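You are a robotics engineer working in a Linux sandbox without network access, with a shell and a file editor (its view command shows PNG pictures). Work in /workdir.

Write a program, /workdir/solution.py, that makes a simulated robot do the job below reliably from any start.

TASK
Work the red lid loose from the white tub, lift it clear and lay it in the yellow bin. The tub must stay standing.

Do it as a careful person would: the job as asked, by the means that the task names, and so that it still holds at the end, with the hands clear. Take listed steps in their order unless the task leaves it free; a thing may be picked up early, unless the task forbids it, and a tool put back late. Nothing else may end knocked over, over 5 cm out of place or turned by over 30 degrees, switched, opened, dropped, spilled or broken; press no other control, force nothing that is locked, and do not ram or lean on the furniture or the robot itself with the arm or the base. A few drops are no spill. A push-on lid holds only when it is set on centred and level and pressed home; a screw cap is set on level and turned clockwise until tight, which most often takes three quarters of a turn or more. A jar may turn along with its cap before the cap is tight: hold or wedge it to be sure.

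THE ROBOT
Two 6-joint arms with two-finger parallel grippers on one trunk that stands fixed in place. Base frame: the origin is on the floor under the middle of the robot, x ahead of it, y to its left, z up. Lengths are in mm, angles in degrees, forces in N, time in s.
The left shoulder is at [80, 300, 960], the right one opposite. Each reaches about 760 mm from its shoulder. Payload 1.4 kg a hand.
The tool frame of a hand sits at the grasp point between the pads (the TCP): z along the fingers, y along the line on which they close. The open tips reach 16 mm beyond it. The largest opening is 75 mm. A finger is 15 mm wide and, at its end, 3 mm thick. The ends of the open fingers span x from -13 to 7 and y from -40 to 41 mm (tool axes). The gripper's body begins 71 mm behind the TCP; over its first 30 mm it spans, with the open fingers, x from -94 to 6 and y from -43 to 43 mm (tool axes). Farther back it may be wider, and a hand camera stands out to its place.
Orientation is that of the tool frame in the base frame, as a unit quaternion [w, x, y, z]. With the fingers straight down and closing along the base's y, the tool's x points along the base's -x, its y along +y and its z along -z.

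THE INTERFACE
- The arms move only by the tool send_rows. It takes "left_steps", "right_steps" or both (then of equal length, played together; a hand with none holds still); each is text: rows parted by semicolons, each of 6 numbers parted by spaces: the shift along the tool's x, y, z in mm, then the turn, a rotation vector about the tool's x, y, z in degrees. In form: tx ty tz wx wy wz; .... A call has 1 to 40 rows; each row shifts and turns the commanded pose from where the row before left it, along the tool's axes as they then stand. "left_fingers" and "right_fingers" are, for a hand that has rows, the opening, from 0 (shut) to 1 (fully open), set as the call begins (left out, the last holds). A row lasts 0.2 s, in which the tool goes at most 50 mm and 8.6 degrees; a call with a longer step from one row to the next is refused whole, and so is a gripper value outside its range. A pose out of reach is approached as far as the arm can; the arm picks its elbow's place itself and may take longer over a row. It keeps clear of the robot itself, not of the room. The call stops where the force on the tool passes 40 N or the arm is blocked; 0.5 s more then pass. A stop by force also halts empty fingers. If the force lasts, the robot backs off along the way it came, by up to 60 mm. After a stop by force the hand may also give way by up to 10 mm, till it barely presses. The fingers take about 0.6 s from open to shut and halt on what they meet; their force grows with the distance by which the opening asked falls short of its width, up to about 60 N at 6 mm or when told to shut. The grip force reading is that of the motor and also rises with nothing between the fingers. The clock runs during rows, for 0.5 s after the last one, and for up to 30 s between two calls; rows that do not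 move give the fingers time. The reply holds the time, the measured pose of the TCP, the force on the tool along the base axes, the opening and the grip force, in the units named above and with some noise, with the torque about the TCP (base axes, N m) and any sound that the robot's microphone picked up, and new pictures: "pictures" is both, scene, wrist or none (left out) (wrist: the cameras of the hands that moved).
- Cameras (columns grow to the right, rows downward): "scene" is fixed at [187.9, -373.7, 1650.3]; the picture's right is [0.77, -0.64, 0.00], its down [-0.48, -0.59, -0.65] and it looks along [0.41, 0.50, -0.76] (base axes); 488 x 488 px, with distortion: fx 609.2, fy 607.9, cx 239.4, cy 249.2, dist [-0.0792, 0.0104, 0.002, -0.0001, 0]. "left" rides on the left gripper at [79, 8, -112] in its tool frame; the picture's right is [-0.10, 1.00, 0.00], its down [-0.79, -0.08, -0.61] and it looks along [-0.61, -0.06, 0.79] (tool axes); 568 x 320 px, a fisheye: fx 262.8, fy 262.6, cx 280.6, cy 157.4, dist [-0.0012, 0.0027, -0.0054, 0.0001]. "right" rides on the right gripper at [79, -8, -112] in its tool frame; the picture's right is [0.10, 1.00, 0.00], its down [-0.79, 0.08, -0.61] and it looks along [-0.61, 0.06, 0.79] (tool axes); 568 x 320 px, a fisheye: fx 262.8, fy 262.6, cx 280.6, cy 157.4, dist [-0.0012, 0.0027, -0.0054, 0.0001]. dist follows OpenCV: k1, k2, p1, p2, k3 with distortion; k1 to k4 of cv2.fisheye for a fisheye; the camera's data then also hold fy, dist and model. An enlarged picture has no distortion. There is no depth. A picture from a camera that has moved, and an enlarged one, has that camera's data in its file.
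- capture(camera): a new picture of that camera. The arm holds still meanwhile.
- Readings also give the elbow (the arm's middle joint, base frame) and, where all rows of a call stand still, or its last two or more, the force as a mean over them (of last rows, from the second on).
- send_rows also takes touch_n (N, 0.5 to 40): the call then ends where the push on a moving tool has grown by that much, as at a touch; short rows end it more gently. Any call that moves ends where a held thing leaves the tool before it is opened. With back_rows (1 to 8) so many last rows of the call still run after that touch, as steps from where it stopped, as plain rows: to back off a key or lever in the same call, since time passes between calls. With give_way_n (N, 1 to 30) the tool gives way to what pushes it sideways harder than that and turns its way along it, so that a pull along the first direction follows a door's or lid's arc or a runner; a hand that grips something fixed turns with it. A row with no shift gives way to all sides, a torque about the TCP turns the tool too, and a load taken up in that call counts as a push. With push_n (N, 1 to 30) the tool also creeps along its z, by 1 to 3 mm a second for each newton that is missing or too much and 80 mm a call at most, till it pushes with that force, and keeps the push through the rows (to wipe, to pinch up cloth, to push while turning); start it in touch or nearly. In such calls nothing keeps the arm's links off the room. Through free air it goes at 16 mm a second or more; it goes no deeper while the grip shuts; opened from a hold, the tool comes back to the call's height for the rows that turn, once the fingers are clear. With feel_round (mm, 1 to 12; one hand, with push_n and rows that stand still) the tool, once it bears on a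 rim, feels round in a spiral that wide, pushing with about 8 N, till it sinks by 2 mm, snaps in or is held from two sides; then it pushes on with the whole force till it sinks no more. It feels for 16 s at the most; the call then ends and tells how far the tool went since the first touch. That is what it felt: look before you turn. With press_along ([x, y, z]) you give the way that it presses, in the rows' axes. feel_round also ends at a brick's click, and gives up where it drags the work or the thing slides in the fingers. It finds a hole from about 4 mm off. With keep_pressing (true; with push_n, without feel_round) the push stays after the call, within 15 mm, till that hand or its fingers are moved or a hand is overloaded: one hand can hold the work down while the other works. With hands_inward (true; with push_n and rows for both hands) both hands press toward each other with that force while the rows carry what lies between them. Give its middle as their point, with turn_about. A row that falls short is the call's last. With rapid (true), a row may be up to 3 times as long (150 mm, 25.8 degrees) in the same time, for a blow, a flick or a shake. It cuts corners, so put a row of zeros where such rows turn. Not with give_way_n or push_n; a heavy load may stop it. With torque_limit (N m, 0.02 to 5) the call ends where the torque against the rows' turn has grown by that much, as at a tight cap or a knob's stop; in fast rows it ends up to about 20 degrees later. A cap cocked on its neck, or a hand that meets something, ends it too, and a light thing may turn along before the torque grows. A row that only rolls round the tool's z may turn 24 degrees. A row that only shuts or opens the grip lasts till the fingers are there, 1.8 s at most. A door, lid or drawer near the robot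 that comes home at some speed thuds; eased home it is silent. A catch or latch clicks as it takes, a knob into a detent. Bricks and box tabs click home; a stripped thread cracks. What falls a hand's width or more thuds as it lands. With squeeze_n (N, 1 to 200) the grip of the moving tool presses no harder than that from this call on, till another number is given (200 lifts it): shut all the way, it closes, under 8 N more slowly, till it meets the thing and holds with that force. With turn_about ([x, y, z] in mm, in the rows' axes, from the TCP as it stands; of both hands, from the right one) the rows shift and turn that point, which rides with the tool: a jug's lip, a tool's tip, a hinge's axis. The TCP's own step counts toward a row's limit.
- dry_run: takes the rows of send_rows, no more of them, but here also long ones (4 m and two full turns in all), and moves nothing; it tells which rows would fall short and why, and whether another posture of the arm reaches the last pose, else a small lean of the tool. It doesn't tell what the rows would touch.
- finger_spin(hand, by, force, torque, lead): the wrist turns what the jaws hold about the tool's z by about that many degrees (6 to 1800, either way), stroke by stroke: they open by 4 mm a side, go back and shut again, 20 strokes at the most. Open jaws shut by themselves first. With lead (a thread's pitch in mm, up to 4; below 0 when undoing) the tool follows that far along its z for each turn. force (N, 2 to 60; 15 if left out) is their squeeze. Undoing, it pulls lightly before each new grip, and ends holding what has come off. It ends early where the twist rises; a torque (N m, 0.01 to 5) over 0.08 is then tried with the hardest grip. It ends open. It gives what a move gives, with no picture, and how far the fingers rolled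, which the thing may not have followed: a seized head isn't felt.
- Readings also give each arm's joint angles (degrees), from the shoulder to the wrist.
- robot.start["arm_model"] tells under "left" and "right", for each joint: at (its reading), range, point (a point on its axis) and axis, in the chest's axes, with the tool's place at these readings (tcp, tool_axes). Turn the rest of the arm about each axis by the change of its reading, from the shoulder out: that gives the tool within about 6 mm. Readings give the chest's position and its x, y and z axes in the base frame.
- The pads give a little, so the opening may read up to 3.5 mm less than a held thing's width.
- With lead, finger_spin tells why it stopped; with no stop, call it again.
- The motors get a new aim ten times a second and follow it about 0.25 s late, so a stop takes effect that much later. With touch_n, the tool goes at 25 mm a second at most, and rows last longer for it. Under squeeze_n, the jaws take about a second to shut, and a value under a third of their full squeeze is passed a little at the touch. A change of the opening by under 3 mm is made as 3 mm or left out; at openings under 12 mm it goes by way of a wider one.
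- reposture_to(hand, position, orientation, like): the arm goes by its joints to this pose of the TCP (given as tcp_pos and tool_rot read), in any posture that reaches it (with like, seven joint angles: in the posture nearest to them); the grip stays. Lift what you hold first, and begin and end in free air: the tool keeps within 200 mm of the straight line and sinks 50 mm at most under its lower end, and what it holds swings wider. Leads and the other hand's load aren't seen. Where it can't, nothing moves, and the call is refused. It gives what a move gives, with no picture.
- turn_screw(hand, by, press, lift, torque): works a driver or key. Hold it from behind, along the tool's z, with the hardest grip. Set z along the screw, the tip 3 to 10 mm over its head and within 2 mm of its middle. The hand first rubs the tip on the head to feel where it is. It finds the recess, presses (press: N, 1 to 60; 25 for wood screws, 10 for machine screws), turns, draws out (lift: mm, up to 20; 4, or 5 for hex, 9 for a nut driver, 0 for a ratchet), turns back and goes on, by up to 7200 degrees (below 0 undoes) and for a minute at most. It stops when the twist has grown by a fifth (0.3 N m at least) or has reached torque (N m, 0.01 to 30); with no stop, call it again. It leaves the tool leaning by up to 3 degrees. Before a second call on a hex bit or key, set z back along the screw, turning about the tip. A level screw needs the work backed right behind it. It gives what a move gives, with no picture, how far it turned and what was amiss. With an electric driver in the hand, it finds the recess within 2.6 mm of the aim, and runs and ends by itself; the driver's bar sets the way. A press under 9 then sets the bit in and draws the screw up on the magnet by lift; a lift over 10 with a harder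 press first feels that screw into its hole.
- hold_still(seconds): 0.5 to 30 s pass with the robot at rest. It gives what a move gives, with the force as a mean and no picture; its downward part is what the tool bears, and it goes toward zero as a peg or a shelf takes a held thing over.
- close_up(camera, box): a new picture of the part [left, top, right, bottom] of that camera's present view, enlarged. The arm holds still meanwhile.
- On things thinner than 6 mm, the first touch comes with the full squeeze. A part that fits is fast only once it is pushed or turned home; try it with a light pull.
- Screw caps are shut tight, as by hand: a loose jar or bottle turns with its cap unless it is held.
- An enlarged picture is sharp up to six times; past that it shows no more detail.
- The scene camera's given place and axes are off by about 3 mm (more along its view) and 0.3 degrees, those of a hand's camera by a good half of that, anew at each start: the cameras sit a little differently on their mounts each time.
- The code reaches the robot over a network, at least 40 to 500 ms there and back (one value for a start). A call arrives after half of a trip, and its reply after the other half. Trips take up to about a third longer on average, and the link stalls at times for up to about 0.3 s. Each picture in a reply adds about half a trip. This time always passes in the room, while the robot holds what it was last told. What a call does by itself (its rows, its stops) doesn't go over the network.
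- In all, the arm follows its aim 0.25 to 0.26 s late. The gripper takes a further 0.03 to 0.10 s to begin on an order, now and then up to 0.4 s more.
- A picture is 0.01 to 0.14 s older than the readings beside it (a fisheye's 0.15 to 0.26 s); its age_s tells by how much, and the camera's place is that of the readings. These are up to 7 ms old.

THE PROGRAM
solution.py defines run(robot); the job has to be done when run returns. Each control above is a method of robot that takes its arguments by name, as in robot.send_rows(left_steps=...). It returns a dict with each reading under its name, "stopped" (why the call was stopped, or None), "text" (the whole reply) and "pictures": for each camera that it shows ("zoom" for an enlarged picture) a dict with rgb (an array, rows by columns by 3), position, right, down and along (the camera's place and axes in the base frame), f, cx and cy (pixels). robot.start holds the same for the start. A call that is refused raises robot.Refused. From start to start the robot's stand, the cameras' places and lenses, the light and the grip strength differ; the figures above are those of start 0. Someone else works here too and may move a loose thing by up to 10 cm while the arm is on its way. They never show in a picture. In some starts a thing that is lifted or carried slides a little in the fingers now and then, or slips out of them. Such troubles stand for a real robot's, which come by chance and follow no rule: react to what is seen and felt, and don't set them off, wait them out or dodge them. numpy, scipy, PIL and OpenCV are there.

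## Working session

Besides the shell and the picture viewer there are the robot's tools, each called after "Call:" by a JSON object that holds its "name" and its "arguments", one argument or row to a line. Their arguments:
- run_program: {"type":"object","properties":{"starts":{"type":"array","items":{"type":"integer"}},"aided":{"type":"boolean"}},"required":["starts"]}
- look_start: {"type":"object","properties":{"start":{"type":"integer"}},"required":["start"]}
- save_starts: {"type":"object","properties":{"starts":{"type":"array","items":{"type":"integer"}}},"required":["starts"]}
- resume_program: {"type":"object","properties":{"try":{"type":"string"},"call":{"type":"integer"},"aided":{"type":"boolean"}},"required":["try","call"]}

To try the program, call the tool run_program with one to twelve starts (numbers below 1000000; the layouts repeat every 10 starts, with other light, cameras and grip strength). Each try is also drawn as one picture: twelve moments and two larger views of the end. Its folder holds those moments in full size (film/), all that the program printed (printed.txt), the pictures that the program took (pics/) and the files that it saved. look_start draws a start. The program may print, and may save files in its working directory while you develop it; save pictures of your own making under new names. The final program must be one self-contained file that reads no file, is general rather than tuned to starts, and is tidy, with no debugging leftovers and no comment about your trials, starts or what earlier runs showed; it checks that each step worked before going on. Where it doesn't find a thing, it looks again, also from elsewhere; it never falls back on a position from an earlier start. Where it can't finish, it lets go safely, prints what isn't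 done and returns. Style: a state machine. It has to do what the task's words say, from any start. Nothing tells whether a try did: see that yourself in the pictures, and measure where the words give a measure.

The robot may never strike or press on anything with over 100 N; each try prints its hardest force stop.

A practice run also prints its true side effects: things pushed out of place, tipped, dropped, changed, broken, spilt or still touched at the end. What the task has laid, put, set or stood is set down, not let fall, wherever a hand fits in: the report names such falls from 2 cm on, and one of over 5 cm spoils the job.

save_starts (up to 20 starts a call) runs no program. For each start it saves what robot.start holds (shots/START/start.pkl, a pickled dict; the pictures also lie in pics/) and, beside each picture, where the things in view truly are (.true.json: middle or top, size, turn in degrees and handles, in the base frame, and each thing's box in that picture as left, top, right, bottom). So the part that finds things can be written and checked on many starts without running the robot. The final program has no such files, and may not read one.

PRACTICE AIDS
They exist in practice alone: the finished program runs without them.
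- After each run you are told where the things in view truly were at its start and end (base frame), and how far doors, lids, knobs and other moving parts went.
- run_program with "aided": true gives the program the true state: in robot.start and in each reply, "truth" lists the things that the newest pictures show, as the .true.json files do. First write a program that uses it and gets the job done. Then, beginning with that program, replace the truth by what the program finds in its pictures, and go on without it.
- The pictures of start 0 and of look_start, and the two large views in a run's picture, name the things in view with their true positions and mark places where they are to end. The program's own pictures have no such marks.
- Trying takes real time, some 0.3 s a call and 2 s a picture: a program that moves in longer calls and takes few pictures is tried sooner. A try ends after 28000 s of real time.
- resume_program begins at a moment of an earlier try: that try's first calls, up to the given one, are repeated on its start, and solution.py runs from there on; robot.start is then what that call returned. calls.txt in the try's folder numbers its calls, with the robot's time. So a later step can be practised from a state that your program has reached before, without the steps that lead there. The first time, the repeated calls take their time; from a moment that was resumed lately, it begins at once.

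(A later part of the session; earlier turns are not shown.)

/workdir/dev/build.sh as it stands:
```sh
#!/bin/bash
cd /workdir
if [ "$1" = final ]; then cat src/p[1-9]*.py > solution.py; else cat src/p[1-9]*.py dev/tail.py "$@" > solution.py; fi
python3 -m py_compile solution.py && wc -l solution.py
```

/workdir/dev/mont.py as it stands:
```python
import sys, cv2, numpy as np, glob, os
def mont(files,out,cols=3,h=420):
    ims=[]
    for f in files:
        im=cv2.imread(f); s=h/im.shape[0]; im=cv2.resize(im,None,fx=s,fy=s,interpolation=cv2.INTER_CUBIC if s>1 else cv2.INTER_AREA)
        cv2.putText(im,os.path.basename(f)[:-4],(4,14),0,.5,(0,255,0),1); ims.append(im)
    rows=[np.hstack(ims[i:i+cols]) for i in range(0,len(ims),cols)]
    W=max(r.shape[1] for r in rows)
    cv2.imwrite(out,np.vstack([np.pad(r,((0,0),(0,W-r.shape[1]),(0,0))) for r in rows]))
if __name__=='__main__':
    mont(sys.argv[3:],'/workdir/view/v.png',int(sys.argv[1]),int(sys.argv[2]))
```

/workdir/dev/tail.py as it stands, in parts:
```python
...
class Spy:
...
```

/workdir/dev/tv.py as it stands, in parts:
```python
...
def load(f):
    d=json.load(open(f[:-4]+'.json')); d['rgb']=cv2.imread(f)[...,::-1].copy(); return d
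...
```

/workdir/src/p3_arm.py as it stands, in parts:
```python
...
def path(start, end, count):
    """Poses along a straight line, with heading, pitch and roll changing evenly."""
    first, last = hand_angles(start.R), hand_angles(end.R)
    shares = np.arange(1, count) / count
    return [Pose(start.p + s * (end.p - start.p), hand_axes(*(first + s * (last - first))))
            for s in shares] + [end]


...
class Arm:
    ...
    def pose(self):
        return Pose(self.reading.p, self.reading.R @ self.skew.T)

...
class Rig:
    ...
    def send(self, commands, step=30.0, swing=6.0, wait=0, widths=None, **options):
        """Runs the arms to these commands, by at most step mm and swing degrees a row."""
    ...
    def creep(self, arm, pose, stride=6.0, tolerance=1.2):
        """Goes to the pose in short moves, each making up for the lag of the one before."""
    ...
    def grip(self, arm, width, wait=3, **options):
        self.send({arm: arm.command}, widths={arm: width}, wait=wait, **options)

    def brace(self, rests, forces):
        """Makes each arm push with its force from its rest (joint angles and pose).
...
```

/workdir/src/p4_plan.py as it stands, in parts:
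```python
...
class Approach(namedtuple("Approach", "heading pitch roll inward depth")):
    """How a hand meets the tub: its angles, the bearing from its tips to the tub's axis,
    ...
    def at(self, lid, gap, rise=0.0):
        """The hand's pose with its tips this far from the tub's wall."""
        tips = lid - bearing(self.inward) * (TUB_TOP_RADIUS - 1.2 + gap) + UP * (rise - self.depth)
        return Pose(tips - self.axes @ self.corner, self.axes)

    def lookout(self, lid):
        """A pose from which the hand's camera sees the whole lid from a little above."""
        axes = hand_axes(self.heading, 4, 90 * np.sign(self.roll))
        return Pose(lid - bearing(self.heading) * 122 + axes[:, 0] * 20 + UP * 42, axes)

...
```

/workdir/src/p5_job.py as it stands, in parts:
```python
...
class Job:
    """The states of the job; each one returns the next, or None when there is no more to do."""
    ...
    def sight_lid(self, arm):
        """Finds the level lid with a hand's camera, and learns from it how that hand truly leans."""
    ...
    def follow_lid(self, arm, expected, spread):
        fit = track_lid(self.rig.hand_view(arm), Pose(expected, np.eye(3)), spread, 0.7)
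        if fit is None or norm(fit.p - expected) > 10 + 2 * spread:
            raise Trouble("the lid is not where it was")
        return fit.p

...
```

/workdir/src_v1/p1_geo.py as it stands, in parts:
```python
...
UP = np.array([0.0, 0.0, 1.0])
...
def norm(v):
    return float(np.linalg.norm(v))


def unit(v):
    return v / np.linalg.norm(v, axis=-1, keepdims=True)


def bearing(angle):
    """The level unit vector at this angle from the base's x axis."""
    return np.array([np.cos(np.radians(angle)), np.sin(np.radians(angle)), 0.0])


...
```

```bash
cd /workdir; cut -c1-200 runs/023_start3/printed.txt | head -105
```

```text
      T  tub [650 100 850] t0 y90 lid [650 100 898] t0 y90 bin [ 690 -170  840] t0 y90
[1] 2s move<park l p[ 329.5  184.2 1035.7] a[-29.7  60.8  -0.1] e[-0.5  4.2 -4.3] F[-2.1  1.1 -4.5] w75.0 g0
[1] 2s move<park r p[ 329.4 -182.1 1035.7] a[29.4 60.5  0.2] e[-0.6 -2.1 -4.3] F[-1.6 -1.2 -3. ] w75.0 g0
[2] capture {'camera': 'scene'} scene_view<survey
         find_lid [648.7  96.2 893.5] rot[-0.2  0.3  0. ] cost 1.6 mis 0.14 seen 0.98
         find_bin [ 690.6 -173.6  791.7] rot[0.  0.  0.6] cost 10.4 mis 0.34 seen 0.68
   PLAN [ 50.   0. -90.  75.   0.] [ -60.     0.  -105.7 -100.    18. ] skew [0. 0. 0.] [0. 0. 0.] off []
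[3] 7s move<stage l p[537.5 210.9 983.7] a[-41.9  28.5 -80.8] e[-2.9 -1.  -1.8] F[-3.2 -0.2  1.4] w0.0 g42
[3] 7s move<stage r p[553.6 -33.9 987.4] a[ 34.5  28.  -80.6] e[-2.  -3.8  1.9] F[-6.1 -4.7  1.3] w31.7 g0
[4] 9s move<stage l p[569.8 192.  937.7] a[-59.7   4.4 -90.1] e[-0.6  0.1  2.2] F[-2.8 -0.4  2.6] w0.0 g42
[4] 9s move<stage r p[584.   -9.5 935.9] a[ 49.9   4.3 -89.7] e[-1.6  0.6  0.4] F[-2.6 -0.8  3.3] w31.7 g0
[5] capture {'camera': 'scene'} scene_view<stage
[6] capture {'camera': 'left'} hand_view<sight_lid
         find_lid [655.  100.9 890.2] rot[-0.1  2.1  0. ] cost 4.3 mis 0.21 seen 0.98
[7] capture {'camera': 'right'} hand_view<sight_lid
         find_lid [650.5  97.3 907.4] rot[4.7 1.8 0. ] cost 6.5 mis 0.26 seen 0.99
   PLAN [ 45.   0. -90.  80.   0.] [ -55.     0.  -105.7  -95.    18. ] skew [ 2.4 -0.3  4.4] [-1.   0.1 -1.8] off [array([ 7.9,  4.7, -0.4]), array([ 2.7, -1.5,  7.3])]
[8] 12s move<stage l p[569.8 191.9 926.2] a[-55.4   4.6 -91.1] e[-0.5  2.5 -8.9] F[ 3.5  0.8 -3.4] w0.0 g41
[8] 12s move<stage r p[580.3  -6.3 939.6] a[ 45.2   4.7 -90. ] e[ 1.  -0.6 -3.2] F[ 2.   0.6 -0.7] w31.7 g0
[9] capture {'camera': 'right'} hand_view<sight_lid
         find_lid [648.5  96.8 901.6] rot[0.3 0.5 0. ] cost 5.4 mis 0.28 seen 0.96
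[10] 13s creep<take_rim r p[602.6  -2.3 921.8] a[ 45.    2.  -90.5] e[-2.9  1.2  0.9] F[-4.8 -3.   3.9] w31.7 g0
[11] 15s creep<take_rim r p[627.1   0.4 904.6] a[ 45.   -0.3 -90. ] e[-1.7  1.1  2.7] F[-5.1 -2.2  3.8] w31.7 g0
[12] 16s creep<take_rim r p[626.    0.8 901.3] a[ 45.1  -0.2 -90.1] e[1.9 1.1 8.1] F[0.8 1.4 0.4] w31.7 g0
[13] capture {'camera': 'right'} hand_view<follow_lid
         track_lid [649.1  95.4 901.7] rot[ 0.7 -0.3  0. ] cost 5.7 mis 0.24 seen 1.02
[14] 18s creep<take_rim r p[626.    6.3 902.3] a[ 45.2  -0.3 -90.2] e[-1.5 -1.5  5.6] F[-3.3 -2.   1.9] w31.7 g0
[15] 19s creep<take_rim r p[628.5  12.2 903.4] a[ 45.3  -0.6 -90.1] e[-1.  -1.4  7.6] F[-4.2 -1.7  2.1] w31.7 g0
[16] 20s creep<take_rim r p[630.1  16.4 899.6] a[ 45.1   0.5 -89.8] e[-0.2 -2.3  5.5] F[-4.7 -2.5  2.5] w31.7 g0
[17] 21s creep<take_rim r p[630.2  23.7 902.7] a[ 44.7   0.  -90.1] e[-0.2 -1.5  6.6] F[-4.5 -3.6  2.8] w31.7 g0
      T  tub [650 103 850] t0 y90 lid [650 103 898] t0 y90
[18] 22s creep<take_rim r p[630.7  22.2 902. ] a[ 45.   -0.1 -90.1] e[-0.3  1.1  6.3] F[-1.7 -1.1  2.3] w31.7 g0
      T  tub [650 103 850] t0 y89 lid [650 103 898] t0 y89
[19] capture {'camera': 'right'} hand_view<follow_lid
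         track_lid [648.8  98.1 902.3] rot[ 0.2 -0.2  0. ] cost 7.3 mis 0.26 seen 1.01
[20] 25s grip<take_rim r p[630.9  22.5 903. ] a[ 45.   -0.3 -90. ] e[-0.1  1.4  7.3] F[-1.7 -0.5  1.6] w9.9 g54
      T  tub [650 105 851] t0 y89 lid [650 104 898] t1 y89
[21] capture {'camera': 'right'} hand_view<take_rim
         track_lid [648.8  99.4 902.2] rot[  0.7  -0.2 -45. ] cost 22.5 mis 0.39 seen 1.09
[22] capture {'camera': 'left'} hand_view<sight_lid
      T  lid [650 104 898] t0 y89
         find_lid [651.7 104.2 894.8] rot[0.1 0.2 0. ] cost 7.3 mis 0.23 seen 0.99
[23] capture {'camera': 'left'} hand_view<foot_colours
[24] 27s creep<pry_loose l p[591.4 196.5 916.7] a[-55.1   3.  -93.9] e[-0.1 -0.9  1.2] F[-5.1 -0.5  2.9] w0.0 g42
[25] 28s creep<pry_loose l p[611.3 198.8 909.2] a[-54.9   1.7 -96.8] e[ 0.2 -1.8  4.2] F[-5.5 -1.6  3.1] w0.0 g42
[26] capture {'camera': 'left'} hand_view<follow_lid
         track_lid [655.4 106.9 893.4] rot[ 0.6 -0.   0. ] cost 7.1 mis 0.24 seen 0.88
[27] 30s creep<pry_loose l p[627.1 201.7 898.2] a[ -55.2    1.  -100. ] e[-0.2 -2.4  3.9] F[-5.7 -1.3  2.4] w0.0 g41
[28] 31s creep<pry_loose l p[643.9 205.7 885.6] a[ -55.     0.7 -102.8] e[ 0.4 -1.9  4.6] F[-9.  -0.9  5. ] w0.0 g42
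[29] 32s creep<pry_loose l p[658.6 208.4 873.8] a[ -54.9    0.1 -106.2] e[-0.  -2.   3.8] F[-9.8 -0.7  5.3] w0.0 g42
[30] capture {'camera': 'left'} hand_view<follow_lid
         track_lid [656.5 108.1 893.6] rot[ 0.6 -0.   0. ] cost 4.3 mis 0.20 seen 0.48
[31] 34s creep<pry_loose l p[658.2 203.1 875. ] a[ -55.    -0.1 -105.8] e[-0.7  1.3 -6.6] F[ 4.3  0.3 -3. ] w0.0 g42
[32] 35s creep<pry_loose l p[658.1 197.8 874.9] a[ -55.2   -0.1 -105.8] e[-0.6  1.1 -4.8] F[ 4.2  0.2 -1.1] w0.0 g42
[33] 36s creep<pry_loose l p[657.4 193.3 873.4] a[ -55.     0.  -105.6] e[-1.   1.7 -6.4] F[-3.   0.4  0.7] w0.0 g42
[34] 37s creep<pry_loose l p[657.2 187.4 873.3] a[ -55.1    0.1 -105.7] e[-1.4  1.5 -8.6] F[ 5.4  1.1 -4. ] w0.0 g42
[35] 40s brace<pry_loose l p[655.7 183.6 872.8] a[ -55.4    0.1 -105.7] e[10.6 21.4 -3.5] F[-2.4  4.5 -0.1] w0.0 g41
[35] 40s brace<pry_loose r p[627.3  28.2 903.4] a[ 46.1  -0.5 -90.1] e[ 14.1 -23.7   7.5] F[ 0.5 -3.3  0.5] w9.9 g54
      T  tub [649 106 851] t0 y90 lid [649 105 898] t0 y90
[36] 45s brace<pry_loose l p[654.4 178.4 874.2] a[ -56.1   -0.2 -105.6] e[49.6 81.7 -9.5] F[ 2.9 16.3 -2.8] w0.0 g42
[36] 45s brace<pry_loose r p[621.   36.5 903.2] a[ 48.1  -0.4 -90.1] e[ 69.6 -90.3  27. ] F[ -3.6 -18.1   2.2] w9.9 g54
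      T  tub [645 108 850] t0 y91 lid [644 108 898] t0 y91
[37] 46s grip<pry_loose l p[655.  178.9 874.2] a[ -55.8   -0.2 -105.3] e[50.2 82.2 -9.5] F[ 4.5 17.5 -2.3] w7.8 g0
      T  tub [644 108 850] t0 y91
[38] 47s grip<pry_loose l p[655.1 179.1 874.1] a[ -55.8   -0.1 -105. ] e[50.3 82.4 -9.6] F[ 2.8 16.8 -2.1] w12.7 g0
[39] 48s grip<pry_loose l p[655.7 179.3 875.1] a[ -55.7   -0.3 -105. ] e[50.9 82.6 -8.6] F[ 1.4 17.1 -1.7] w17.5 g0
[40] 50s grip<pry_loose l p[656.  179.4 875.3] a[ -55.7   -0.4 -104.6] e[51.2 82.7 -8.4] F[-0.3 17.3 -1.9] w22.1 g0
      T  tub [644 108 851] t0 y91
[41] 51s grip<pry_loose l p[655.5 179.5 873.1] a[ -55.8    0.  -104.7] e[ 50.7  82.8 -10.6] F[ 2.8 16.4 -2.8] w25.8 g0
      T  tub [644 108 850] t0 y91
[42] 52s grip<pry_loose l p[655.6 179.4 871.7] a[ -55.7    0.2 -104.5] e[ 50.8  82.7 -12. ] F[ 3.3 17.  -3.6] w30.6 g0
      T  tub [645 108 851] t0 y91 lid [644 108 899] t0 y91
[43] 54s grip<pry_loose l p[655.4 179.7 870.8] a[ -55.7    0.2 -104.5] e[ 50.6  83.  -12.9] F[ 2.9 17.5 -2.9] w35.2 g0
      T  tub [645 108 852] t0 y91 lid [645 108 900] t0 y91
[44] 60s pry_loose l p[656.8 188.6 868.7] a[ -54.7    0.7 -106. ] e[-0.4  1.2 -4.6] F[ 6.3  1.  -4.1] w35.4 g0
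[44] 60s pry_loose r p[628.1  23.5 903.6] a[ 46.   -0.6 -89.8] e[-2.9  1.   0.6] F[-3.5 -1.   0.2] w9.9 g54
      T  tub [645 106 850] t0 y91 lid [645 106 898] t0 y91
[45] 61s move<pry_loose l p[658.9 208.8 876.7] a[ -55.     0.  -105.6] e[-0.6 -0.6  2.7] F[-8.5 -1.8  4.9] w35.4 g0
      T  lid [646 106 898] t0 y91
[46] 64s move<pry_loose l p[566.  194.5 933.4] a[-55.2   3.9 -90.7] e[ 0.5  1.9 -3.8] F[ 4.8 -0.6 -2.4] w0.0 g36
Trouble: the lid has not come loose
[47] 65s clear_hands<recover l p[565.7 194.8 933.2] a[-55.2   3.9 -90.7] e[-0.3  0.3 -0.2] F[ 4.3  0.8 -2.9] w0.0 g36
[47] 65s clear_hands<recover r p[628.3  23.4 903.7] a[ 46.   -0.6 -89.8] e[0. 0. 0.] F[-2.2 -0.8 -0.7] w9.9 g54
[48] 67s grip<clear_hands r p[628.7  23.1 904. ] a[ 45.3  -0.5 -90. ] e[ 0.4 -0.3  0.3] F[-1.2 -0.3  0.7] w32.0 g0
      T  tub [646 106 850] t0 y91
[49] 69s move<clear_hands l p[539.  210.8 983.4] a[-41.9  28.4 -81.3] e[-1.4 -1.1 -2.1] F[ 1.1 -0.1 -2.2] w0.0 g37
[50] 70s move<clear_hands r p[626.9   0.2 887.6] a[ 44.2   1.9 -89.3] e[  0.8   1.  -14.1] F[ 4.2  2.6 -2.9] w32.0 g0
[51] 72s move<clear_hands r p[579.7  -3.6 938.1] a[ 44.2   4.3 -89.8] e[ 3.   0.2 -5.5] F[ 5.5  2.4 -6.1] w32.0 g0
[52] 74s move<clear_hands r p[556.9 -31.5 974.5] a[ 34.2  29.1 -81.3] e[  1.3  -1.4 -11. ] F[-0.9 -1.2 -2.7] w32.0 g0
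[53] 78s move<park l p[ 329.4  176.5 1037.1] a[-29.3  60.2   0.3] e[-0.6 -3.5 -2.9] F[-0.5  1.2 -4.1] w0.0 g37
[53] 78s move<park r p[ 331.2 -175.8 1038.4] a[28.3 60.8 -1.3] e[ 1.2  4.2 -1.6] F[-1.3  1.  -2.2] w32.0 g0
[54] capture {'camera': 'scene'} scene_view<survey
         find_lid [644.4 101.8 893.8] rot[-0.1  0.3  0. ] cost 2.0 mis 0.15 seen 0.98
         find_bin [ 691.9 -175.6  792.8] rot[0.  0.  0.5] cost 13.9 mis 0.25 seen 0.67
   PLAN [ 50.   0. -90.  75.   0.] [ -60.     0.  -105.7 -100.    18. ] skew [ 2.3 -0.4  4.9] [-1.1  0.1 -2. ] off []
[55] 82s move<stage l p[532.9 214.5 990.3] a[-41.3  28.3 -79.8] e[-3.2 -2.9  4.5] F[2.8 0.5 1.7] w0.0 g37
[55] 82s move<stage r p[551.4 -28.  986.1] a[ 33.5  28.5 -81.1] e[ 0.1 -3.5  0.3] F[-7.1 -3.6 -0.1] w32.0 g0
[56] 84s move<stage l p[565.3 195.2 942.1] a[-59.6   4.5 -89.4] e[-0.8 -2.2  6.3] F[-3.9 -0.6  1.5] w0.0 g36
[56] 84s move<stage r p[581.3  -3.2 935.9] a[ 48.9   4.8 -89.6] e[-0.   1.3  0.1] F[-2.3 -0.2  3.5] w32.0 g0
[57] capture {'camera': 'scene'} scene_view<stage
[58] capture {'camera': 'left'} hand_view<sight_lid
         find_lid [652.1 106.8 893.7] rot[-0.1 -0.1  0. ] cost 2.8 mis 0.17 seen 0.98
[59] capture {'camera': 'right'} hand_view<sight_lid
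         find_lid [646.8 101.2 900.8] rot[-0.1 -0.2  0. ] cost 5.3 mis 0.22 seen 0.96
   PLAN [ 50.   0. -90.  75.   0.] [ -55.     0.  -103.1 -105.    18. ] skew [ 2.4 -0.4  4.7] [-1.   0.1 -2. ] off [array([ 7.6,  5.1, -0.3]), array([ 2.2, -0.6,  6.9])]
```

```bash
cd /workdir; for r in 020_start1 021_start5 021_start8 021_start9 021_start10 021_start11 021_start12 021_start13 023_start2 023_start3; do echo == $r; grep PLAN runs/$r/printed.txt | sed -n 2p | cut -c1-150; grep -B1 "heard: pop" runs/$r/printed.txt | head -1| cut -c1-150;  grep -m4 "brace" runs/$r/printed.txt | tail -2 | cut -c1-150; done; grep -A22 -m1 brace runs/023_start2/printed.txt | cut -c1-150;  grep  "brace\|grip<pry" runs/023_start2/printed.txt | tail -9| cut -c1-150;  grep  "brace\|grip<pry" runs/023_start3/printed.txt | tail -9| cut -c1-150
```

```text
== 020_start1
   PLAN [ 50.   0. -90.  75.   0.] [ -60.     0.  -105.7 -100.    18. ] skew [ 1.9 -0.1  1.6] [ 0.9 -0.3  4.4]
[40] 43s grip<pry_loose l p[643.1 219.4 888.6] a[ -62.    -0.2 -104.4] e[44.4 76.4 -0.2] F[ 2.2 17.8 -1.3] w17.7 g0
[37] 39s brace<pry_loose l p[643.4 219.1 883.9] a[ -61.6   -0.  -104.9] e[44.7 76.1 -4.9] F[ 5.6 17.2 -3.3] w0.0 g34
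[37] 39s brace<pry_loose r p[617.8  83.6 909.2] a[ 51.6  -0.4 -90.2] e[ 71.4 -82.3  27.8] F[ -4.8 -17.6   2.3] w9.9 g50
== 021_start5
   PLAN [ 50.   0. -90.  75.   0.] [ -60.     0.  -105.7 -100.    18. ] skew [ 2.3 -0.2  2.3] [ 1.9 -0.4  5.7]
[36] 39s grip<pry_loose l p[637.4 221.8 891.3] a[ -61.9   -0.3 -104.2] e[43.4 75.  -0.2] F[ 0.  16.6 -2. ] w17.1 g0
[33] 35s brace<pry_loose l p[636.7 220.7 886.8] a[ -62.     0.2 -105.9] e[42.7 73.9 -4.7] F[-4.8 15.4 -0.2] w0.0 g42
[33] 35s brace<pry_loose r p[612.4  83.5 905.7] a[ 51.4  -0.2 -90.2] e[ 70.3 -81.9  26.3] F[ -5.4 -17.4   3.5] w9.9 g59
== 021_start8
   PLAN [ 45.   0. -90.  70.   0.] [ -65.     0.  -105.7 -105.    18. ] skew [ 1.2 -0.5  6.6] [ 0.6 -0.3  4.5]
[43] 44s grip<pry_loose l p[598.2 168.1 886. ] a[ -66.3   -0.5 -104.4] e[53.1 66.7  3.2] F[ 6.1 16.6 -0.5] w17.5 g0
[40] 41s brace<pry_loose l p[597.7 167.9 879.9] a[ -65.6   -0.1 -105.8] e[52.6 66.5 -2.9] F[ 7.7 17.6 -2.9] w0.0 g42
[40] 41s brace<pry_loose r p[566.2  27.3 900.4] a[ 46.4  -0.4 -90.3] e[ 54.7 -75.4  17. ] F[ -5.7 -17.6   1.4] w9.9 g55
== 021_start9
   PLAN [ 50.   0. -90.  75.   0.] [ -60.     0.  -105.7 -100.    18. ] skew [ 3.1 -0.3  3. ] [ 0.3 -0.1  1.8]
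[39] 49s grip<pry_loose l p[643.1 224.3 890.8] a[ -61.7   -0.2 -104.7] e[42.9 76.9 -3.2] F[ 0.4 17.  -1.1] w8.0 g0
[38] 47s brace<pry_loose l p[643.3 224.2 889.1] a[ -61.5   -0.2 -105.2] e[43.1 76.8 -4.9] F[-0.1 15.9 -0.2] w0.0 g39
[38] 47s brace<pry_loose r p[616.4  83.1 910.5] a[ 51.6  -0.8 -89.8] e[ 70.6 -81.7  29.7] F[ -4.  -16.9   2.2] w10.0 g57
== 021_start10
   PLAN [ 50.   0. -90.  75.   0.] [ -65.     0.  -105.7 -105.    18. ] skew [ 2.3 -0.3  3.7] [ 0.2  0.1 -1.2]
[37] 38s grip<pry_loose l p[595.8 176.6 888.5] a[ -67.1   -0.4 -104. ] e[45.5 66.   0.6] F[ 1.4 17.1 -0.6] w12.7 g0
[35] 36s brace<pry_loose l p[596.2 176.5 884. ] a[ -66.6    0.1 -105.1] e[45.9 65.9 -3.9] F[ 1.6 16.9 -2.1] w0.0 g35
[35] 36s brace<pry_loose r p[569.1  29.7 905. ] a[ 51.5  -0.1 -89.7] e[ 57.8 -74.   21.8] F[ -5.  -17.4   2.5] w9.9 g60
== 021_start11
   PLAN [ 50.   0. -90.  75.   0.] [ -60.     0.  -105.7 -100.    18. ] skew [ 2.  -0.1  1.5] [ 0.7 -0.3  4.5]
[36] 39s grip<pry_loose l p[637.5 225.7 889.2] a[ -62.    -0.4 -104.3] e[41.7 75.4 -2.3] F[ 2.6 16.2 -0.6] w17.2 g0
[33] 35s brace<pry_loose l p[637.7 225.1 885.8] a[ -61.4   -0.2 -105.1] e[41.9 74.8 -5.7] F[-0.5 15.6 -2.2] w0.0 g38
[33] 35s brace<pry_loose r p[616.5  89.1 909.1] a[ 51.6  -0.8 -90.2] e[ 70.2 -81.6  28.8] F[ -2.6 -16.7   1.4] w10.0 g50
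== 021_start12
   PLAN [ 25.   0. -90.  60.   0.] [ -65.     0.  -103.1 -115.    18. ] skew [ 2.2 -0.2  2. ] [-0.5  0.1 -1.6]
[42] 46s grip<pry_loose l p[676.1 106.5 890.8] a[ -67.    -0.3 -101.9] e[70.5 85.2 -9.4] F[ 8.8 16.8 -2.7] w13.3 g0
[40] 44s brace<pry_loose l p[677.4 106.7 892.8] a[ -66.3   -0.4 -101.9] e[71.8 85.4 -7.4] F[12.6 16.2 -3.2] w0.0 g39
[40] 44s brace<pry_loose r p[597.6  -9.4 906. ] a[ 26.1  -0.4 -89.5] e[ 39.2 -88.6  17.2] F[ -8.4 -15.6   4.1] w9.9 g54
== 021_start13
   PLAN [ 50.   0. -90.  75.   0.] [ -65.     0.  -105.7 -105.    18. ] skew [ 2.  -0.4  4.4] [-0.4  0.2 -2.1]
[39] 45s grip<pry_loose l p[665.4 176.7 885.7] a[ -67.1   -0.8 -105.3] e[48.4 83.8 -6.2] F[-2.9 17.   0.1] w8.0 g0
[38] 43s brace<pry_loose l p[665.4 177.  883.5] a[ -66.9   -0.6 -105.2] e[48.4 84.1 -8.4] F[-0.5 17.3 -1.2] w0.0 g41
[38] 43s brace<pry_loose r p[622.4  34.9 902.9] a[ 51.3  -0.4 -89.9] e[ 65.3 -83.4  24.6] F[ -2.7 -16.9   2.2] w10.0 g54
== 023_start2
   PLAN [ 50.   0. -90.  75.   0.] [ -50.     0.  -103.1 -100.    18. ] skew [ 2.9 -0.1  0.9] [-0.4  0.1 -1.5] off [array([23.5, -9.8, -9.3]), array([
[35] 36s brace<pry_loose l p[659.2 117.  879.6] a[ -52.4   -0.1 -102.4] e[ 63.8  87.2 -14.2] F[ 2.5 17.3 -3. ] w0.0 g38
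[35] 36s brace<pry_loose r p[616.6 -11.9 906.1] a[ 51.8  -0.1 -90.4] e[ 61.1 -84.   25.8] F[ -3.8 -17.2   2.8] w10.0 g54
== 023_start3
   PLAN [ 45.   0. -90.  80.   0.] [ -55.     0.  -105.7  -95.    18. ] skew [ 2.4 -0.3  4.4] [-1.   0.1 -1.8] off [array([ 7.9,  4.7, -0.4]), array([
[36] 45s brace<pry_loose l p[654.4 178.4 874.2] a[ -56.1   -0.2 -105.6] e[49.6 81.7 -9.5] F[ 2.9 16.3 -2.8] w0.0 g42
[36] 45s brace<pry_loose r p[621.   36.5 903.2] a[ 48.1  -0.4 -90.1] e[ 69.6 -90.3  27. ] F[ -3.6 -18.1   2.2] w9.9 g54
[34] 31s brace<pry_loose l p[664.  124.1 879.4] a[ -50.9    0.  -103. ] e[12.8 22.4 -4.8] F[ 0.   4.2 -0.1] w0.0 g37
[34] 31s brace<pry_loose r p[621.2 -17.9 906.2] a[ 50.8  -0.  -90.4] e[ 13.1 -21.9   6.6] F[ 0.2 -3.2  0.9] w10.0 g54
      T  tub [650  56 851] t1 y90 lid [650  56 898] t1 y90
[35] 36s brace<pry_loose l p[659.2 117.  879.6] a[ -52.4   -0.1 -102.4] e[ 63.8  87.2 -14.2] F[ 2.5 17.3 -3. ] w0.0 g38
[35] 36s brace<pry_loose r p[616.6 -11.9 906.1] a[ 51.8  -0.1 -90.4] e[ 61.1 -84.   25.8] F[ -3.8 -17.2   2.8] w10.0 g54
      T  tub [648  56 851] t0 y91 lid [648  56 898] t1 y91
[36] 38s grip<pry_loose l p[660.4 117.1 882.9] a[ -52.5   -0.6 -102.6] e[ 65.   87.3 -10.9] F[ 1.6 17.  -2.2] w7.8 g0
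      T  lid [648  56 898] t0 y91
[37] 39s grip<pry_loose l p[660.3 117.1 882.4] a[ -52.5   -0.6 -101.8] e[ 64.9  87.3 -11.4] F[ 4.7 15.9 -3.9] w12.7 g0
      T  tub [648  56 850] t0 y91
[38] 40s grip<pry_loose l p[660.  117.4 882.3] a[ -52.5   -0.6 -101.8] e[ 64.6  87.6 -11.5] F[ 3.2 16.4 -2.1] w17.6 g0
[39] 41s grip<pry_loose l p[660.2 117.2 881.4] a[ -52.5   -0.5 -102. ] e[ 64.8  87.4 -12.4] F[ 0.8 17.3 -1.7] w21.3 g0
      T  tub [649  56 851] t1 y91 lid [648  55 899] t1 y91
[40] 42s grip<pry_loose l p[659.9 117.  878.7] a[ -52.5    0.1 -101.8] e[ 64.5  87.2 -15.1] F[-1.9 17.4 -0.4] w25.9 g0
      T  lid [648  55 898] t1 y91
[41] 43s grip<pry_loose l p[659.5 117.4 877.3] a[ -52.5    0.2 -102. ] e[ 64.1  87.6 -16.5] F[ 6.1 17.5 -4.5] w30.5 g0
      T  lid [648  55 899] t1 y91
[42] 44s grip<pry_loose l p[659.2 117.3 875.5] a[ -52.5    0.6 -102.2] e[ 63.8  87.5 -18.3] F[ 3.1 16.9 -3.1] w35.4 g0
      T  tub [649  55 852] t1 y91
[43] 50s pry_loose l p[664.2 128.6 873.4] a[ -50.5    1.  -103.5] e[-3.5 -1.1 -6.9] F[-5.1  0.9  2.7] w35.6 g0
[43] 50s pry_loose r p[621.3 -22.3 907.8] a[ 50.3  -0.3 -90.7] e[-1.8 -0.5  1.3] F[-1.9 -2.4  0.3] w10.0 g53
      T  lid [648  55 900] t1 y91
[44] 51s move<pry_loose l p[671.  150.6 880.5] a[ -49.8    0.1 -103. ] e[-0.8 -0.1 -0.3] F[-3.1  0.7  1.6] w35.6 g0
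[94] 110s brace<pry_loose l p[660.5 124.4 890.4] a[ -51.9   -0.9 -101.8] e[65.5 88.1 -5.8] F[ 2.1 17.7 -1.5] w0.0 g42
[94] 110s brace<pry_loose r p[615.1  -4.2 905.6] a[ 51.7  -0.3 -90.2] e[ 63.8 -83.6  26. ] F[ -8.9 -21.8   6.2] w10.0 g54
[95] 111s grip<pry_loose l p[660.8 124.5 888.9] a[ -52.    -0.4 -101.8] e[65.8 88.2 -7.3] F[ 2.7 16.5 -2.6] w7.8 g0
[96] 112s grip<pry_loose l p[660.6 124.8 888.2] a[ -51.9   -0.4 -101.9] e[65.6 88.5 -8. ] F[ 5.7 17.2 -3.3] w12.7 g0
[97] 113s grip<pry_loose l p[660.5 124.7 887. ] a[ -51.9   -0.2 -102. ] e[65.5 88.4 -9.2] F[ 0.4 16.1 -1.5] w17.3 g0
[98] 114s grip<pry_loose l p[660.5 124.8 886.6] a[ -52.    -0.2 -101.9] e[65.5 88.5 -9.6] F[ 1.  17.  -2.1] w21.6 g0
[99] 115s grip<pry_loose l p[660.6 124.8 885.7] a[ -51.9   -0.1 -102. ] e[ 65.6  88.5 -10.5] F[ 1.2 17.5 -2.3] w26.2 g0
[100] 116s grip<pry_loose l p[660.5 125.  884.3] a[ -52.     0.2 -101.9] e[ 65.5  88.7 -11.9] F[ 1.5 17.5 -1.7] w30.8 g0
[101] 118s grip<pry_loose l p[660.3 124.7 882.3] a[ -52.     0.6 -101.7] e[ 65.3  88.4 -13.9] F[ 4.  17.1 -2.6] w35.4 g0
[99] 135s brace<pry_loose l p[661.2 175.8 878.5] a[ -56.4    0.5 -102.3] e[59.5 88.1 -7.1] F[ 6.1 18.6 -4.4] w0.0 g37
[99] 135s brace<pry_loose r p[619.6  35.5 903.3] a[ 50.9  -0.2 -89.9] e[ 66.8 -82.3  25.1] F[ -5.7 -17.8   3.3] w9.9 g54
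[100] 136s grip<pry_loose l p[661.1 175.8 878.6] a[ -56.4    0.5 -102.3] e[59.4 88.1 -7. ] F[ 7.5 19.  -3.9] w7.8 g0
[101] 138s grip<pry_loose l p[661.  175.7 878.2] a[ -56.3    0.4 -101.6] e[59.3 88.  -7.4] F[ 7.3 18.9 -4.6] w12.9 g0
[102] 139s grip<pry_loose l p[660.9 175.6 876.5] a[ -56.3    0.8 -101.2] e[59.2 87.9 -9.1] F[ 9.4 18.5 -4.5] w17.7 g0
[103] 140s grip<pry_loose l p[661.  175.7 875.6] a[ -56.4    0.9 -101.3] e[ 59.3  88.  -10. ] F[ 6.1 18.7 -3.2] w21.4 g0
[104] 141s grip<pry_loose l p[660.5 175.6 873.5] a[ -56.5    1.3 -101.5] e[ 58.8  87.9 -12.1] F[ 6.  17.9 -4.9] w26.2 g0
[105] 143s grip<pry_loose l p[660.4 175.6 873.2] a[ -56.4    1.2 -101.5] e[ 58.7  87.9 -12.4] F[ 5.2 18.7 -3.2] w30.8 g0
[106] 144s grip<pry_loose l p[660.5 175.8 872.6] a[ -56.4    1.2 -101.5] e[ 58.8  88.1 -13. ] F[ 5.3 18.4 -3.7] w35.4 g0
```

```bash
cd /workdir; cat dev/x2_base.py | head -80; cat runs/023_start3/calls.txt | sed -n 28,46p | cut -c1-150; ls runs/023_start3/pics | grep png | tr '\n' ' '
```

```text
QUIET=('creep','move','hand_view','attempt','brace')
def attempt(job,r,pry,N,lid,fline,widths=(6,10,14,18,22,26,30),down=4,zoom=False):
    rig=job.rig; left,right=job.left,job.right
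    rig.creep(left,pry.at(lid,6),stride=12,tolerance=2)
    rig.creep(left,pry.at(lid,0))
    rests={arm:(arm.joints,arm.reading) for arm in rig.arms}
    across=bearing(fline)
    print('REST',left.pose.p,hand_angles(left.pose.R),'goal',pry.at(lid,0).p)
    rig.popped=False
    for share in (0.3,1.0):
        rig.brace(rests,{left:-across*N*share,right:(across*N-UP*down*N/15)*share})
    for w in widths:
        rig.grip(left,w,wait=1)
        if zoom: r.close_up(camera='left',box=[210,60,350,200])
        if rig.popped: break
    print('RESULT',np.array(pry),'N',N,'popped',rig.popped,'w',left.width)
    if rig.popped: return True
    rig.send({left:rests[left][1],right:rests[right][1]},step=6,swing=2.5)
    rig.move({left:pry.at(lid,8)},step=8,widths={left:0})
    return False
def mk(heading,slant,lean,depth,pitch=0):
    lead=np.sin(np.radians(lean))+np.sin(np.radians(pitch))*np.cos(np.radians(slant))
    return Approach(heading,pitch,-90-np.degrees(np.arcsin(lead/np.sin(np.radians(slant)))),heading-slant,depth)
def sweep(robot,pry,Ns,fline=76,**kw):
    r=Spy(robot); job=Job(r); rig=job.rig; left=job.left
    lid=np.array([598,104,903.])
    lo=pry.lookout(lid)
    if hand_angles(left.pose.R)[2]>0:
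        rig.move({left:Pose(lo.p+[-40,60,110],hand_axes(-40,30,80))},widths={left:0})
        rig.move({left:Pose(lo.p+[-40,60,110],hand_axes(-40,30,-80))},swing=8)
    rig.move({left:lo},step=15,wait=1)
    lid=job.sight_lid(left)
    rig.move({left:pry.lookout(lid)},step=15,wait=1)
    lid=job.sight_lid(left)
    rig.creep(left,pry.at(lid,22),stride=30,tolerance=3)
    lid=job.follow_lid(left,lid,3)
    for N in Ns:
        if attempt(job,r,pry,N,lid,fline,**kw): break
    r.close_up(camera='left',box=[210,60,350,200])
def setup(robot,pry):
    r=Spy(robot); job=Job(r); rig=job.rig; left=job.left
    lid=np.array([595,104,903.])
    rig.move({left:pry.lookout(lid)},step=15,wait=1)
    lid=job.sight_lid(left)
    rig.creep(left,pry.at(lid,22),stride=30,tolerance=3)
    lid=job.follow_lid(left,lid,3)
    rig.creep(left,pry.at(lid,6),stride=12,tolerance=2)
    rig.creep(left,pry.at(lid,0))
    print('REST',left.pose.p,hand_angles(left.pose.R),'goal',pry.at(lid,0).p)
    return r,job,lid
def at_rest(robot):
    r=Spy(robot); job=Job(r); rig=job.rig
    job.left.command=Pose(job.left.reading.p-LEAD[0],job.left.reading.R); job.right.command=Pose(job.right.reading.p-LEAD[1],job.right.reading.R)
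    return r,job,rig,job.left,job.right,{arm:(arm.joints,arm.reading) for arm in rig.arms}
LEAD=(np.zeros(3),np.zeros(3))
28 30.6 s send_rows
29 31.8 s send_rows
30 32.0 s capture
31 33.7 s send_rows
32 34.8 s send_rows
33 36.0 s send_rows
34 37.2 s send_rows
35 39.8 s send_rows
36 44.7 s send_rows
37 46.0 s send_rows
38 47.4 s send_rows
39 48.5 s send_rows
40 49.8 s send_rows
41 51.2 s send_rows
42 52.3 s send_rows
43 53.6 s send_rows
44 59.8 s send_rows
45 61.2 s send_rows
46 63.8 s send_rows
000_left.png 000_right.png 000_scene.png 002_scene.png 006_scene.png 007_left.png 008_right.png 010_right.png 015_right.png 022_right.png 024_right.png 026_left.png 027_left.png 030_left.png 035_left.png 066_scene.png 070_scene.png 071_left.png 072_right.png 074_right.png 084_right.png 094_right.png 097_right.png 098_left.png 099_left.png 102_left.png 107_left.png 
```

```bash
cd /workdir; cat > solution.py <<'E'
def run(r):
    r.capture(camera='left')
    r.close_up(camera='left',box=[210,40,350,180])
    for w in (8.5,13,17.5,22,26.5):
        r.send_rows(left_steps='0 0 0 0 0 0;0 0 0 0 0 0',left_fingers=w/75)
        r.close_up(camera='left',box=[210,40,350,180])
    print(' '*3000)
E
```

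```text
(no output)
```

Call:
{"name": "resume_program", "arguments": {
  "try": "023_start3",
  "call": 36,
  "aided": true
}}

```text
start 3: the program ran to its end; ended at 53 s after 12 calls; force stops 0; side effects: stock tub is still touched; stock tub/cap is still touched; picture: runs/024_start3/film.png
truly, at the start (base frame, mm): stock tub middle [650.0, 100.0, 850.0], turned 90.0 degrees; stock tub lid middle [650.0, 100.0, 898.0], turned 90.0 degrees; dispatch bin middle [690.0, -170.0, 840.0], turned 90.0 degrees; cut lining piece middle [709.0, 411.0, 800.0], its own corners [[855.0, 264.0, 800.0], [836.0, 564.0, 800.0], [573.0, 554.0, 800.0], [591.0, 254.0, 800.0]], 100% lying open; top thread cupboard drawer middle [671.0, 350.0, 630.0], slid to 0.0 (shut 0.0, open 308.0); impulse sealer cord middle [748.0, -552.0, 895.0]
truly, at the end (base frame, mm): stock tub middle [644.0, 108.0, 850.0], turned 91.0 degrees; stock tub lid middle [644.0, 108.0, 898.0], turned 91.0 degrees; dispatch bin middle [690.0, -170.0, 840.0], turned 90.0 degrees; cut lining piece middle [709.0, 411.0, 800.0], its own corners [[855.0, 264.0, 800.0], [836.0, 564.0, 800.0], [573.0, 554.0, 800.0], [591.0, 254.0, 800.0]], 100% lying open; top thread cupboard drawer middle [671.0, 350.0, 630.0], slid to 0.0 (shut 0.0, open 308.0)
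truly, parts that move: top thread cupboard drawer slides from 0 (shut) to 308 (open) mm: 0 at the start, 0 to 0 on the way, 0 at the end
```

```bash
cd /workdir; ls runs/024_start3/pics | grep png; python3 dev/mont.py 4 400 $(ls runs/024_start3/pics/*.png | tail -7)
```

```text
045_left.png
046_zoom.png
048_zoom.png
050_zoom.png
052_zoom.png
055_zoom.png
057_zoom.png
```

View /workdir/view/v.png

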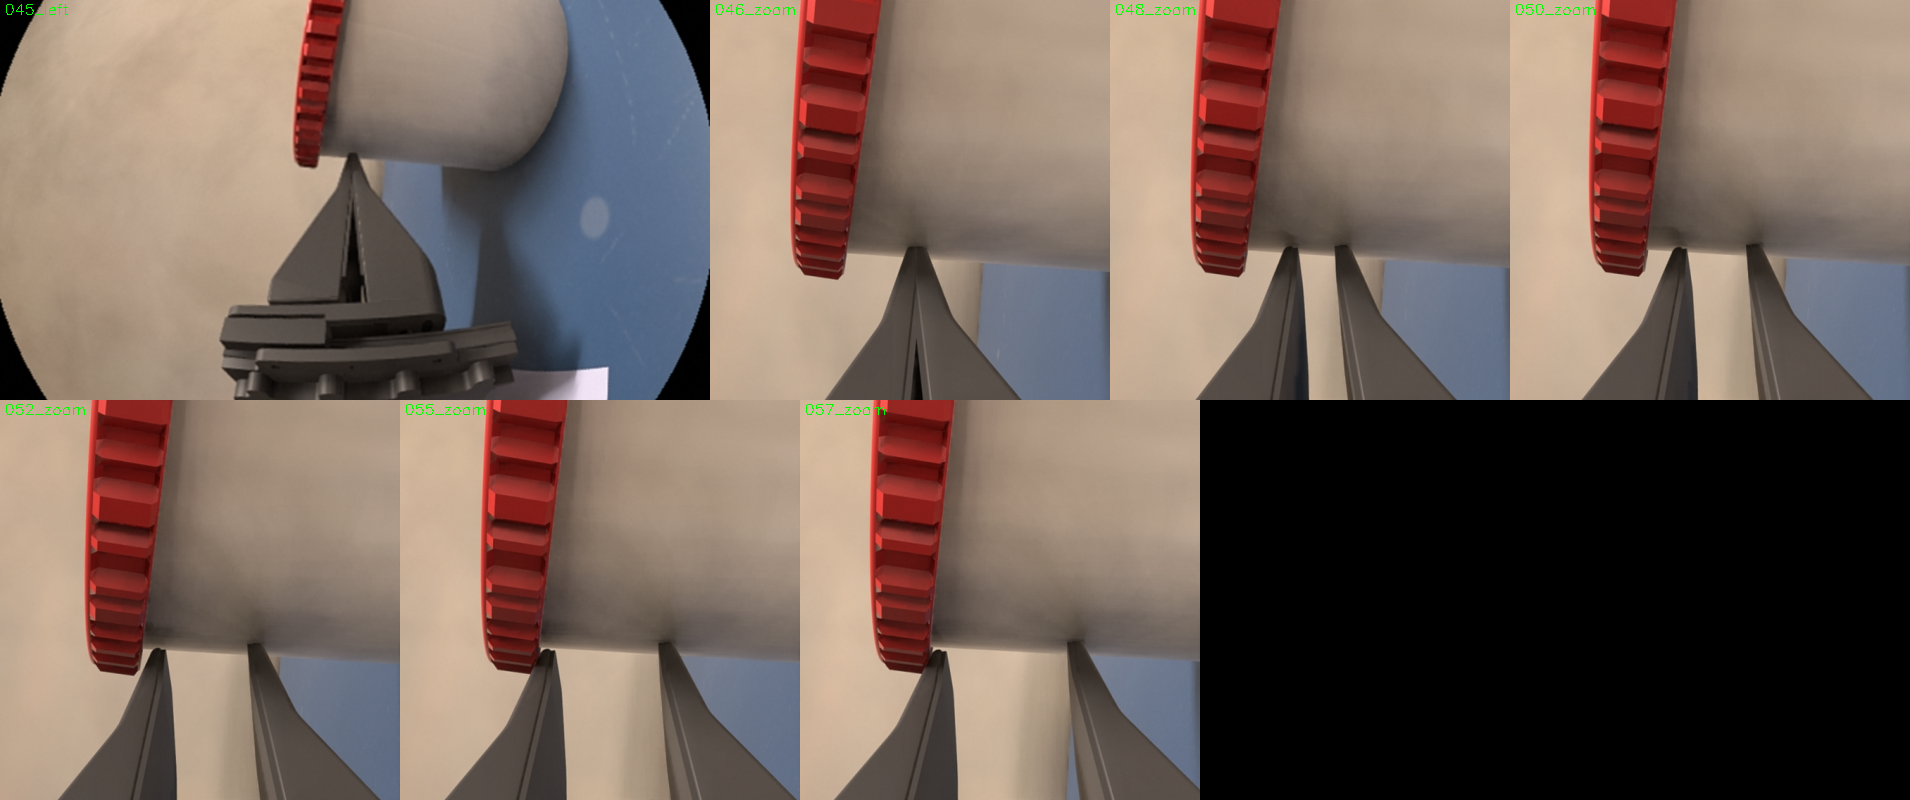

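```bash
cd /workdir; cat > dev/x3_base.py <<'E'
QUIET=('creep','move','hand_view','attempt','brace','grip','fric','sight_lid')
def mk(heading,slant,lean,depth,pitch=0):
    lead=np.sin(np.radians(lean))+np.sin(np.radians(pitch))*np.cos(np.radians(slant))
    return Approach(heading,pitch,-90-np.degrees(np.arcsin(lead/np.sin(np.radians(slant)))),heading-slant,depth)
def begin(robot,start,pry):
    z=pickle.load(open(f'/workdir/shots/{start}/start.pkl','rb'))
    r=Spy(robot)
    for k in('arm_model','chest position','chest axes'): r.start[k]=z[k]
    job=Job(r); rig=job.rig; left=job.left
    lid=job.sight_lid(left); lid=job.sight_lid(left)
    lo=pry.lookout(lid)
    rig.creep(left,path(lo,pry.at(lid,22),2)[0],stride=30,tolerance=5)
    lid=job.follow_lid(left,lid,6)
    rig.creep(left,pry.at(lid,22),stride=25,tolerance=3)
    lid=job.follow_lid(left,lid,3)
    return r,job,lid
def fric(job,pry,lid,N=10,w=12,downs=(0,3,5,7,9,11,13),pinch=80):
    rig=job.rig; left,right=job.left,job.right
    rig.grip(left,w,wait=1)
    rig.creep(left,pry.at(lid,8),stride=20,tolerance=2)
    rig.creep(left,pry.at(lid,1),tolerance=2)
    rests={arm:(arm.joints,arm.reading) for arm in rig.arms}
    across=bearing(pry.inward+180)
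    zs=[]
    for d in downs:
        rig.brace(rests,{left:-across*N-UP*d,right:(across*N-UP*.15*N)})
        zs.append(left.pose.p[2]-rests[left][1].p[2])
        if zs[-1]<zs[0]-8: break
    print('RESULT',np.array(pry),'N',N,'w',w,'dz',np.array(zs),'dxy',(left.pose.p-rests[left][1].p)[:2],(right.pose.p-rests[right][1].p)[:2])
    rig.send({left:pry.at(lid,8)._replace(R=rests[left][1].R),right:rests[right][1]},step=8,swing=3)
E
cat > dev/x3.py <<'E'
def run(robot):
    r,job,lid=begin(robot,3,mk(-55,40,10,18))
    for h,s,l in ((-55,40,10),(-55,30,10),(-55,48,10),(-55,40,6),(-55,40,14),(-65,40,10),(-65,30,10),(-65,22,10),(-55,40,10)):
        fric(job,mk(h,s,l,26),lid)
    print(' '*3000)
E
dev/build.sh dev/x3_base.py dev/x3.py
```

```text
963 solution.py
```

Call:
{"name": "resume_program", "arguments": {
  "try": "023_start3",
  "call": 23,
  "aided": true
}}

```text
start 3: the program ran to its end; ended at 266 s after 144 calls; force stops 0; side effects: stock tub is still touched; stock tub/cap is still touched; picture: runs/025_start3/film.png
truly, at the start (base frame, mm): stock tub middle [650.0, 100.0, 850.0], turned 90.0 degrees; stock tub lid middle [650.0, 100.0, 898.0], turned 90.0 degrees; dispatch bin middle [690.0, -170.0, 840.0], turned 90.0 degrees; cut lining piece middle [709.0, 411.0, 800.0], its own corners [[855.0, 264.0, 800.0], [836.0, 564.0, 800.0], [573.0, 554.0, 800.0], [591.0, 254.0, 800.0]], 100% lying open; top thread cupboard drawer middle [671.0, 350.0, 630.0], slid to 0.0 (shut 0.0, open 308.0); impulse sealer cord middle [748.0, -552.0, 895.0]
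truly, at the end (base frame, mm): stock tub middle [640.0, 109.0, 850.0], turned 93.0 degrees; stock tub lid middle [640.0, 109.0, 898.0], turned 93.0 degrees; dispatch bin middle [690.0, -170.0, 840.0], turned 90.0 degrees; cut lining piece middle [709.0, 411.0, 800.0], its own corners [[854.0, 264.0, 800.0], [837.0, 564.0, 800.0], [573.0, 554.0, 800.0], [590.0, 255.0, 800.0]], 100% lying open; top thread cupboard drawer middle [671.0, 350.0, 630.0], slid to 0.0 (shut 0.0, open 308.0)
truly, parts that move: top thread cupboard drawer slides from 0 (shut) to 308 (open) mm: 0 at the start, 0 to 0 on the way, 0 at the end
```

```bash
cd /workdir; d=$(ls -d runs/* | tail -1); grep -v "^      T\|^ *$" $d/printed.txt | cut -c1-200
```

```text
[1] capture {'camera': 'left'} hand_view<sight_lid
         find_lid [650.7 104.  892. ] rot[-0.2  2.2  0. ] cost 6.6 mis 0.21 seen 0.99
[2] capture {'camera': 'left'} hand_view<sight_lid
         find_lid [652.5 104.  894.5] rot[0.2 0.1 0. ] cost 7.0 mis 0.20 seen 0.99
[5] capture {'camera': 'left'} hand_view<follow_lid
         track_lid [655.3 104.6 893.6] rot[ 0.4 -0.1  0. ] cost 5.9 mis 0.14 seen 0.84
[9] capture {'camera': 'left'} hand_view<follow_lid
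         track_lid [651.7 110.2 894. ] rot[ 0.2 -0.5  0. ] cost 7.6 mis 0.23 seen 0.49
RESULT [ -55.     0.  -105.7  -95.    26. ] N 10 w 12 dz [ -2.4  -6.9 -20.1] dxy [-5.3 -6.4] [-7.3 11.7]
RESULT [ -55.     0.  -110.3  -85.    26. ] N 10 w 12 dz [-1.1 -2.4 -3.6 -6.  -7.7 -9.4] dxy [-4.6 -9.1] [-4.7  8.5]
RESULT [ -55.     0.  -103.5 -103.    26. ] N 10 w 12 dz [ -4.4 -10.  -17. ] dxy [-7.4 -7.6] [-4.3  7.3]
RESULT [-55.    0.  -99.4 -95.   26. ] N 10 w 12 dz [ -0.5  -7.2 -20.1] dxy [-3.5 -6.7] [-5.6  9.3]
RESULT [ -55.     0.  -112.1  -95.    26. ] N 10 w 12 dz [ -3.   -5.3  -6.2  -7.4  -8.2  -9.5 -10.6] dxy [-2.4 -5.3] [-5.  8.]
RESULT [ -65.     0.  -105.7 -105.    26. ] N 10 w 12 dz [  0.   -1.1  -3.5  -4.7 -13. ] dxy [-4.8 -5.7] [-3.5  6.3]
RESULT [ -65.     0.  -110.3  -95.    26. ] N 10 w 12 dz [ -1.9  -3.   -4.   -6.5  -7.8  -9.3 -10.4] dxy [-3.7 -6.1] [-4.   6.7]
RESULT [ -65.     0.  -117.6  -87.    26. ] N 10 w 12 dz [ 1.2  0.2 -0.8 -1.5 -2.6 -3.3 -3.9] dxy [-0.8 -4.5] [-3.7  6.5]
RESULT [ -55.     0.  -105.7  -95.    26. ] N 10 w 12 dz [ 0.5 -0.8 -1.6 -9. ] dxy [-3.5 -6.5] [-3.9  6.7]
```

```bash
cd /workdir; cat >> dev/x3_base.py <<'E'
def tub(job): return np.array(job.rig.robot.truth['stock tub lid']['centre'],float)*[1,1,0]
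def fric(job,pry,lid,N=14,w=7,downs=(0,3,5,7,9,11,13,15),zoom=False):
    rig=job.rig; left,right=job.left,job.right
    if not hasattr(job,'t0'): job.t0=tub(job); job.r0=right.reading
    rig.grip(left,w,wait=1)
    rig.creep(left,pry.at(lid+tub(job)-job.t0,8),stride=20,tolerance=2)
    rig.creep(left,pry.at(lid+tub(job)-job.t0,1),tolerance=2)
    rests={arm:(arm.joints,arm.reading) for arm in rig.arms}
    across=bearing(pry.inward+180)
    zs=[]
    for d in downs:
        rig.brace(rests,{left:-across*N-UP*d,right:(across*N-UP*.15*N)})
        zs.append(left.pose.p[2]-rests[left][1].p[2])
        if not d:
            P=left.pose; v=lid+tub(job)-job.t0-(P.p+P.R@[6,0,16]); v[2]=0; n=P.R.T@unit(v)
            geo='inw %.0f slant %.0f lean %.0f dist %.1f'%(np.degrees(np.arctan2(v[1],v[0])),np.degrees(np.arctan2(n[0],n[2])),np.degrees(np.arcsin(n[1])),norm(v))
            if zoom: rig.robot.close_up(camera='left',box=[235,85,330,160])
        if zs[-1]<zs[0]-7: break
    print('RESULT',np.array(pry)[:4],geo,'dz',np.array(zs))
    rig.send({left:pry.at(lid+tub(job)-job.t0,8)._replace(R=rests[left][1].R),right:job.r0},step=8,swing=3)
E
cat > dev/x3.py <<'E'
def run(robot):
    r,job,lid=begin(robot,3,mk(-55,40,10,18))
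    for h,s,l in ((-55,40,10),(-55,35,10),(-55,30,10),(-55,25,8),(-55,20,6),(-55,10,3),(-55,30,6),(-55,30,2),(-55,40,14),(-55,48,10),(-65,40,10),(-65,35,10),(-65,30,10),(-55,40,10)):
        fric(job,mk(h,s,l,13),lid,zoom=True)
    print(' '*3000)
E
dev/build.sh dev/x3_base.py dev/x3.py
```

```text
983 solution.py
```

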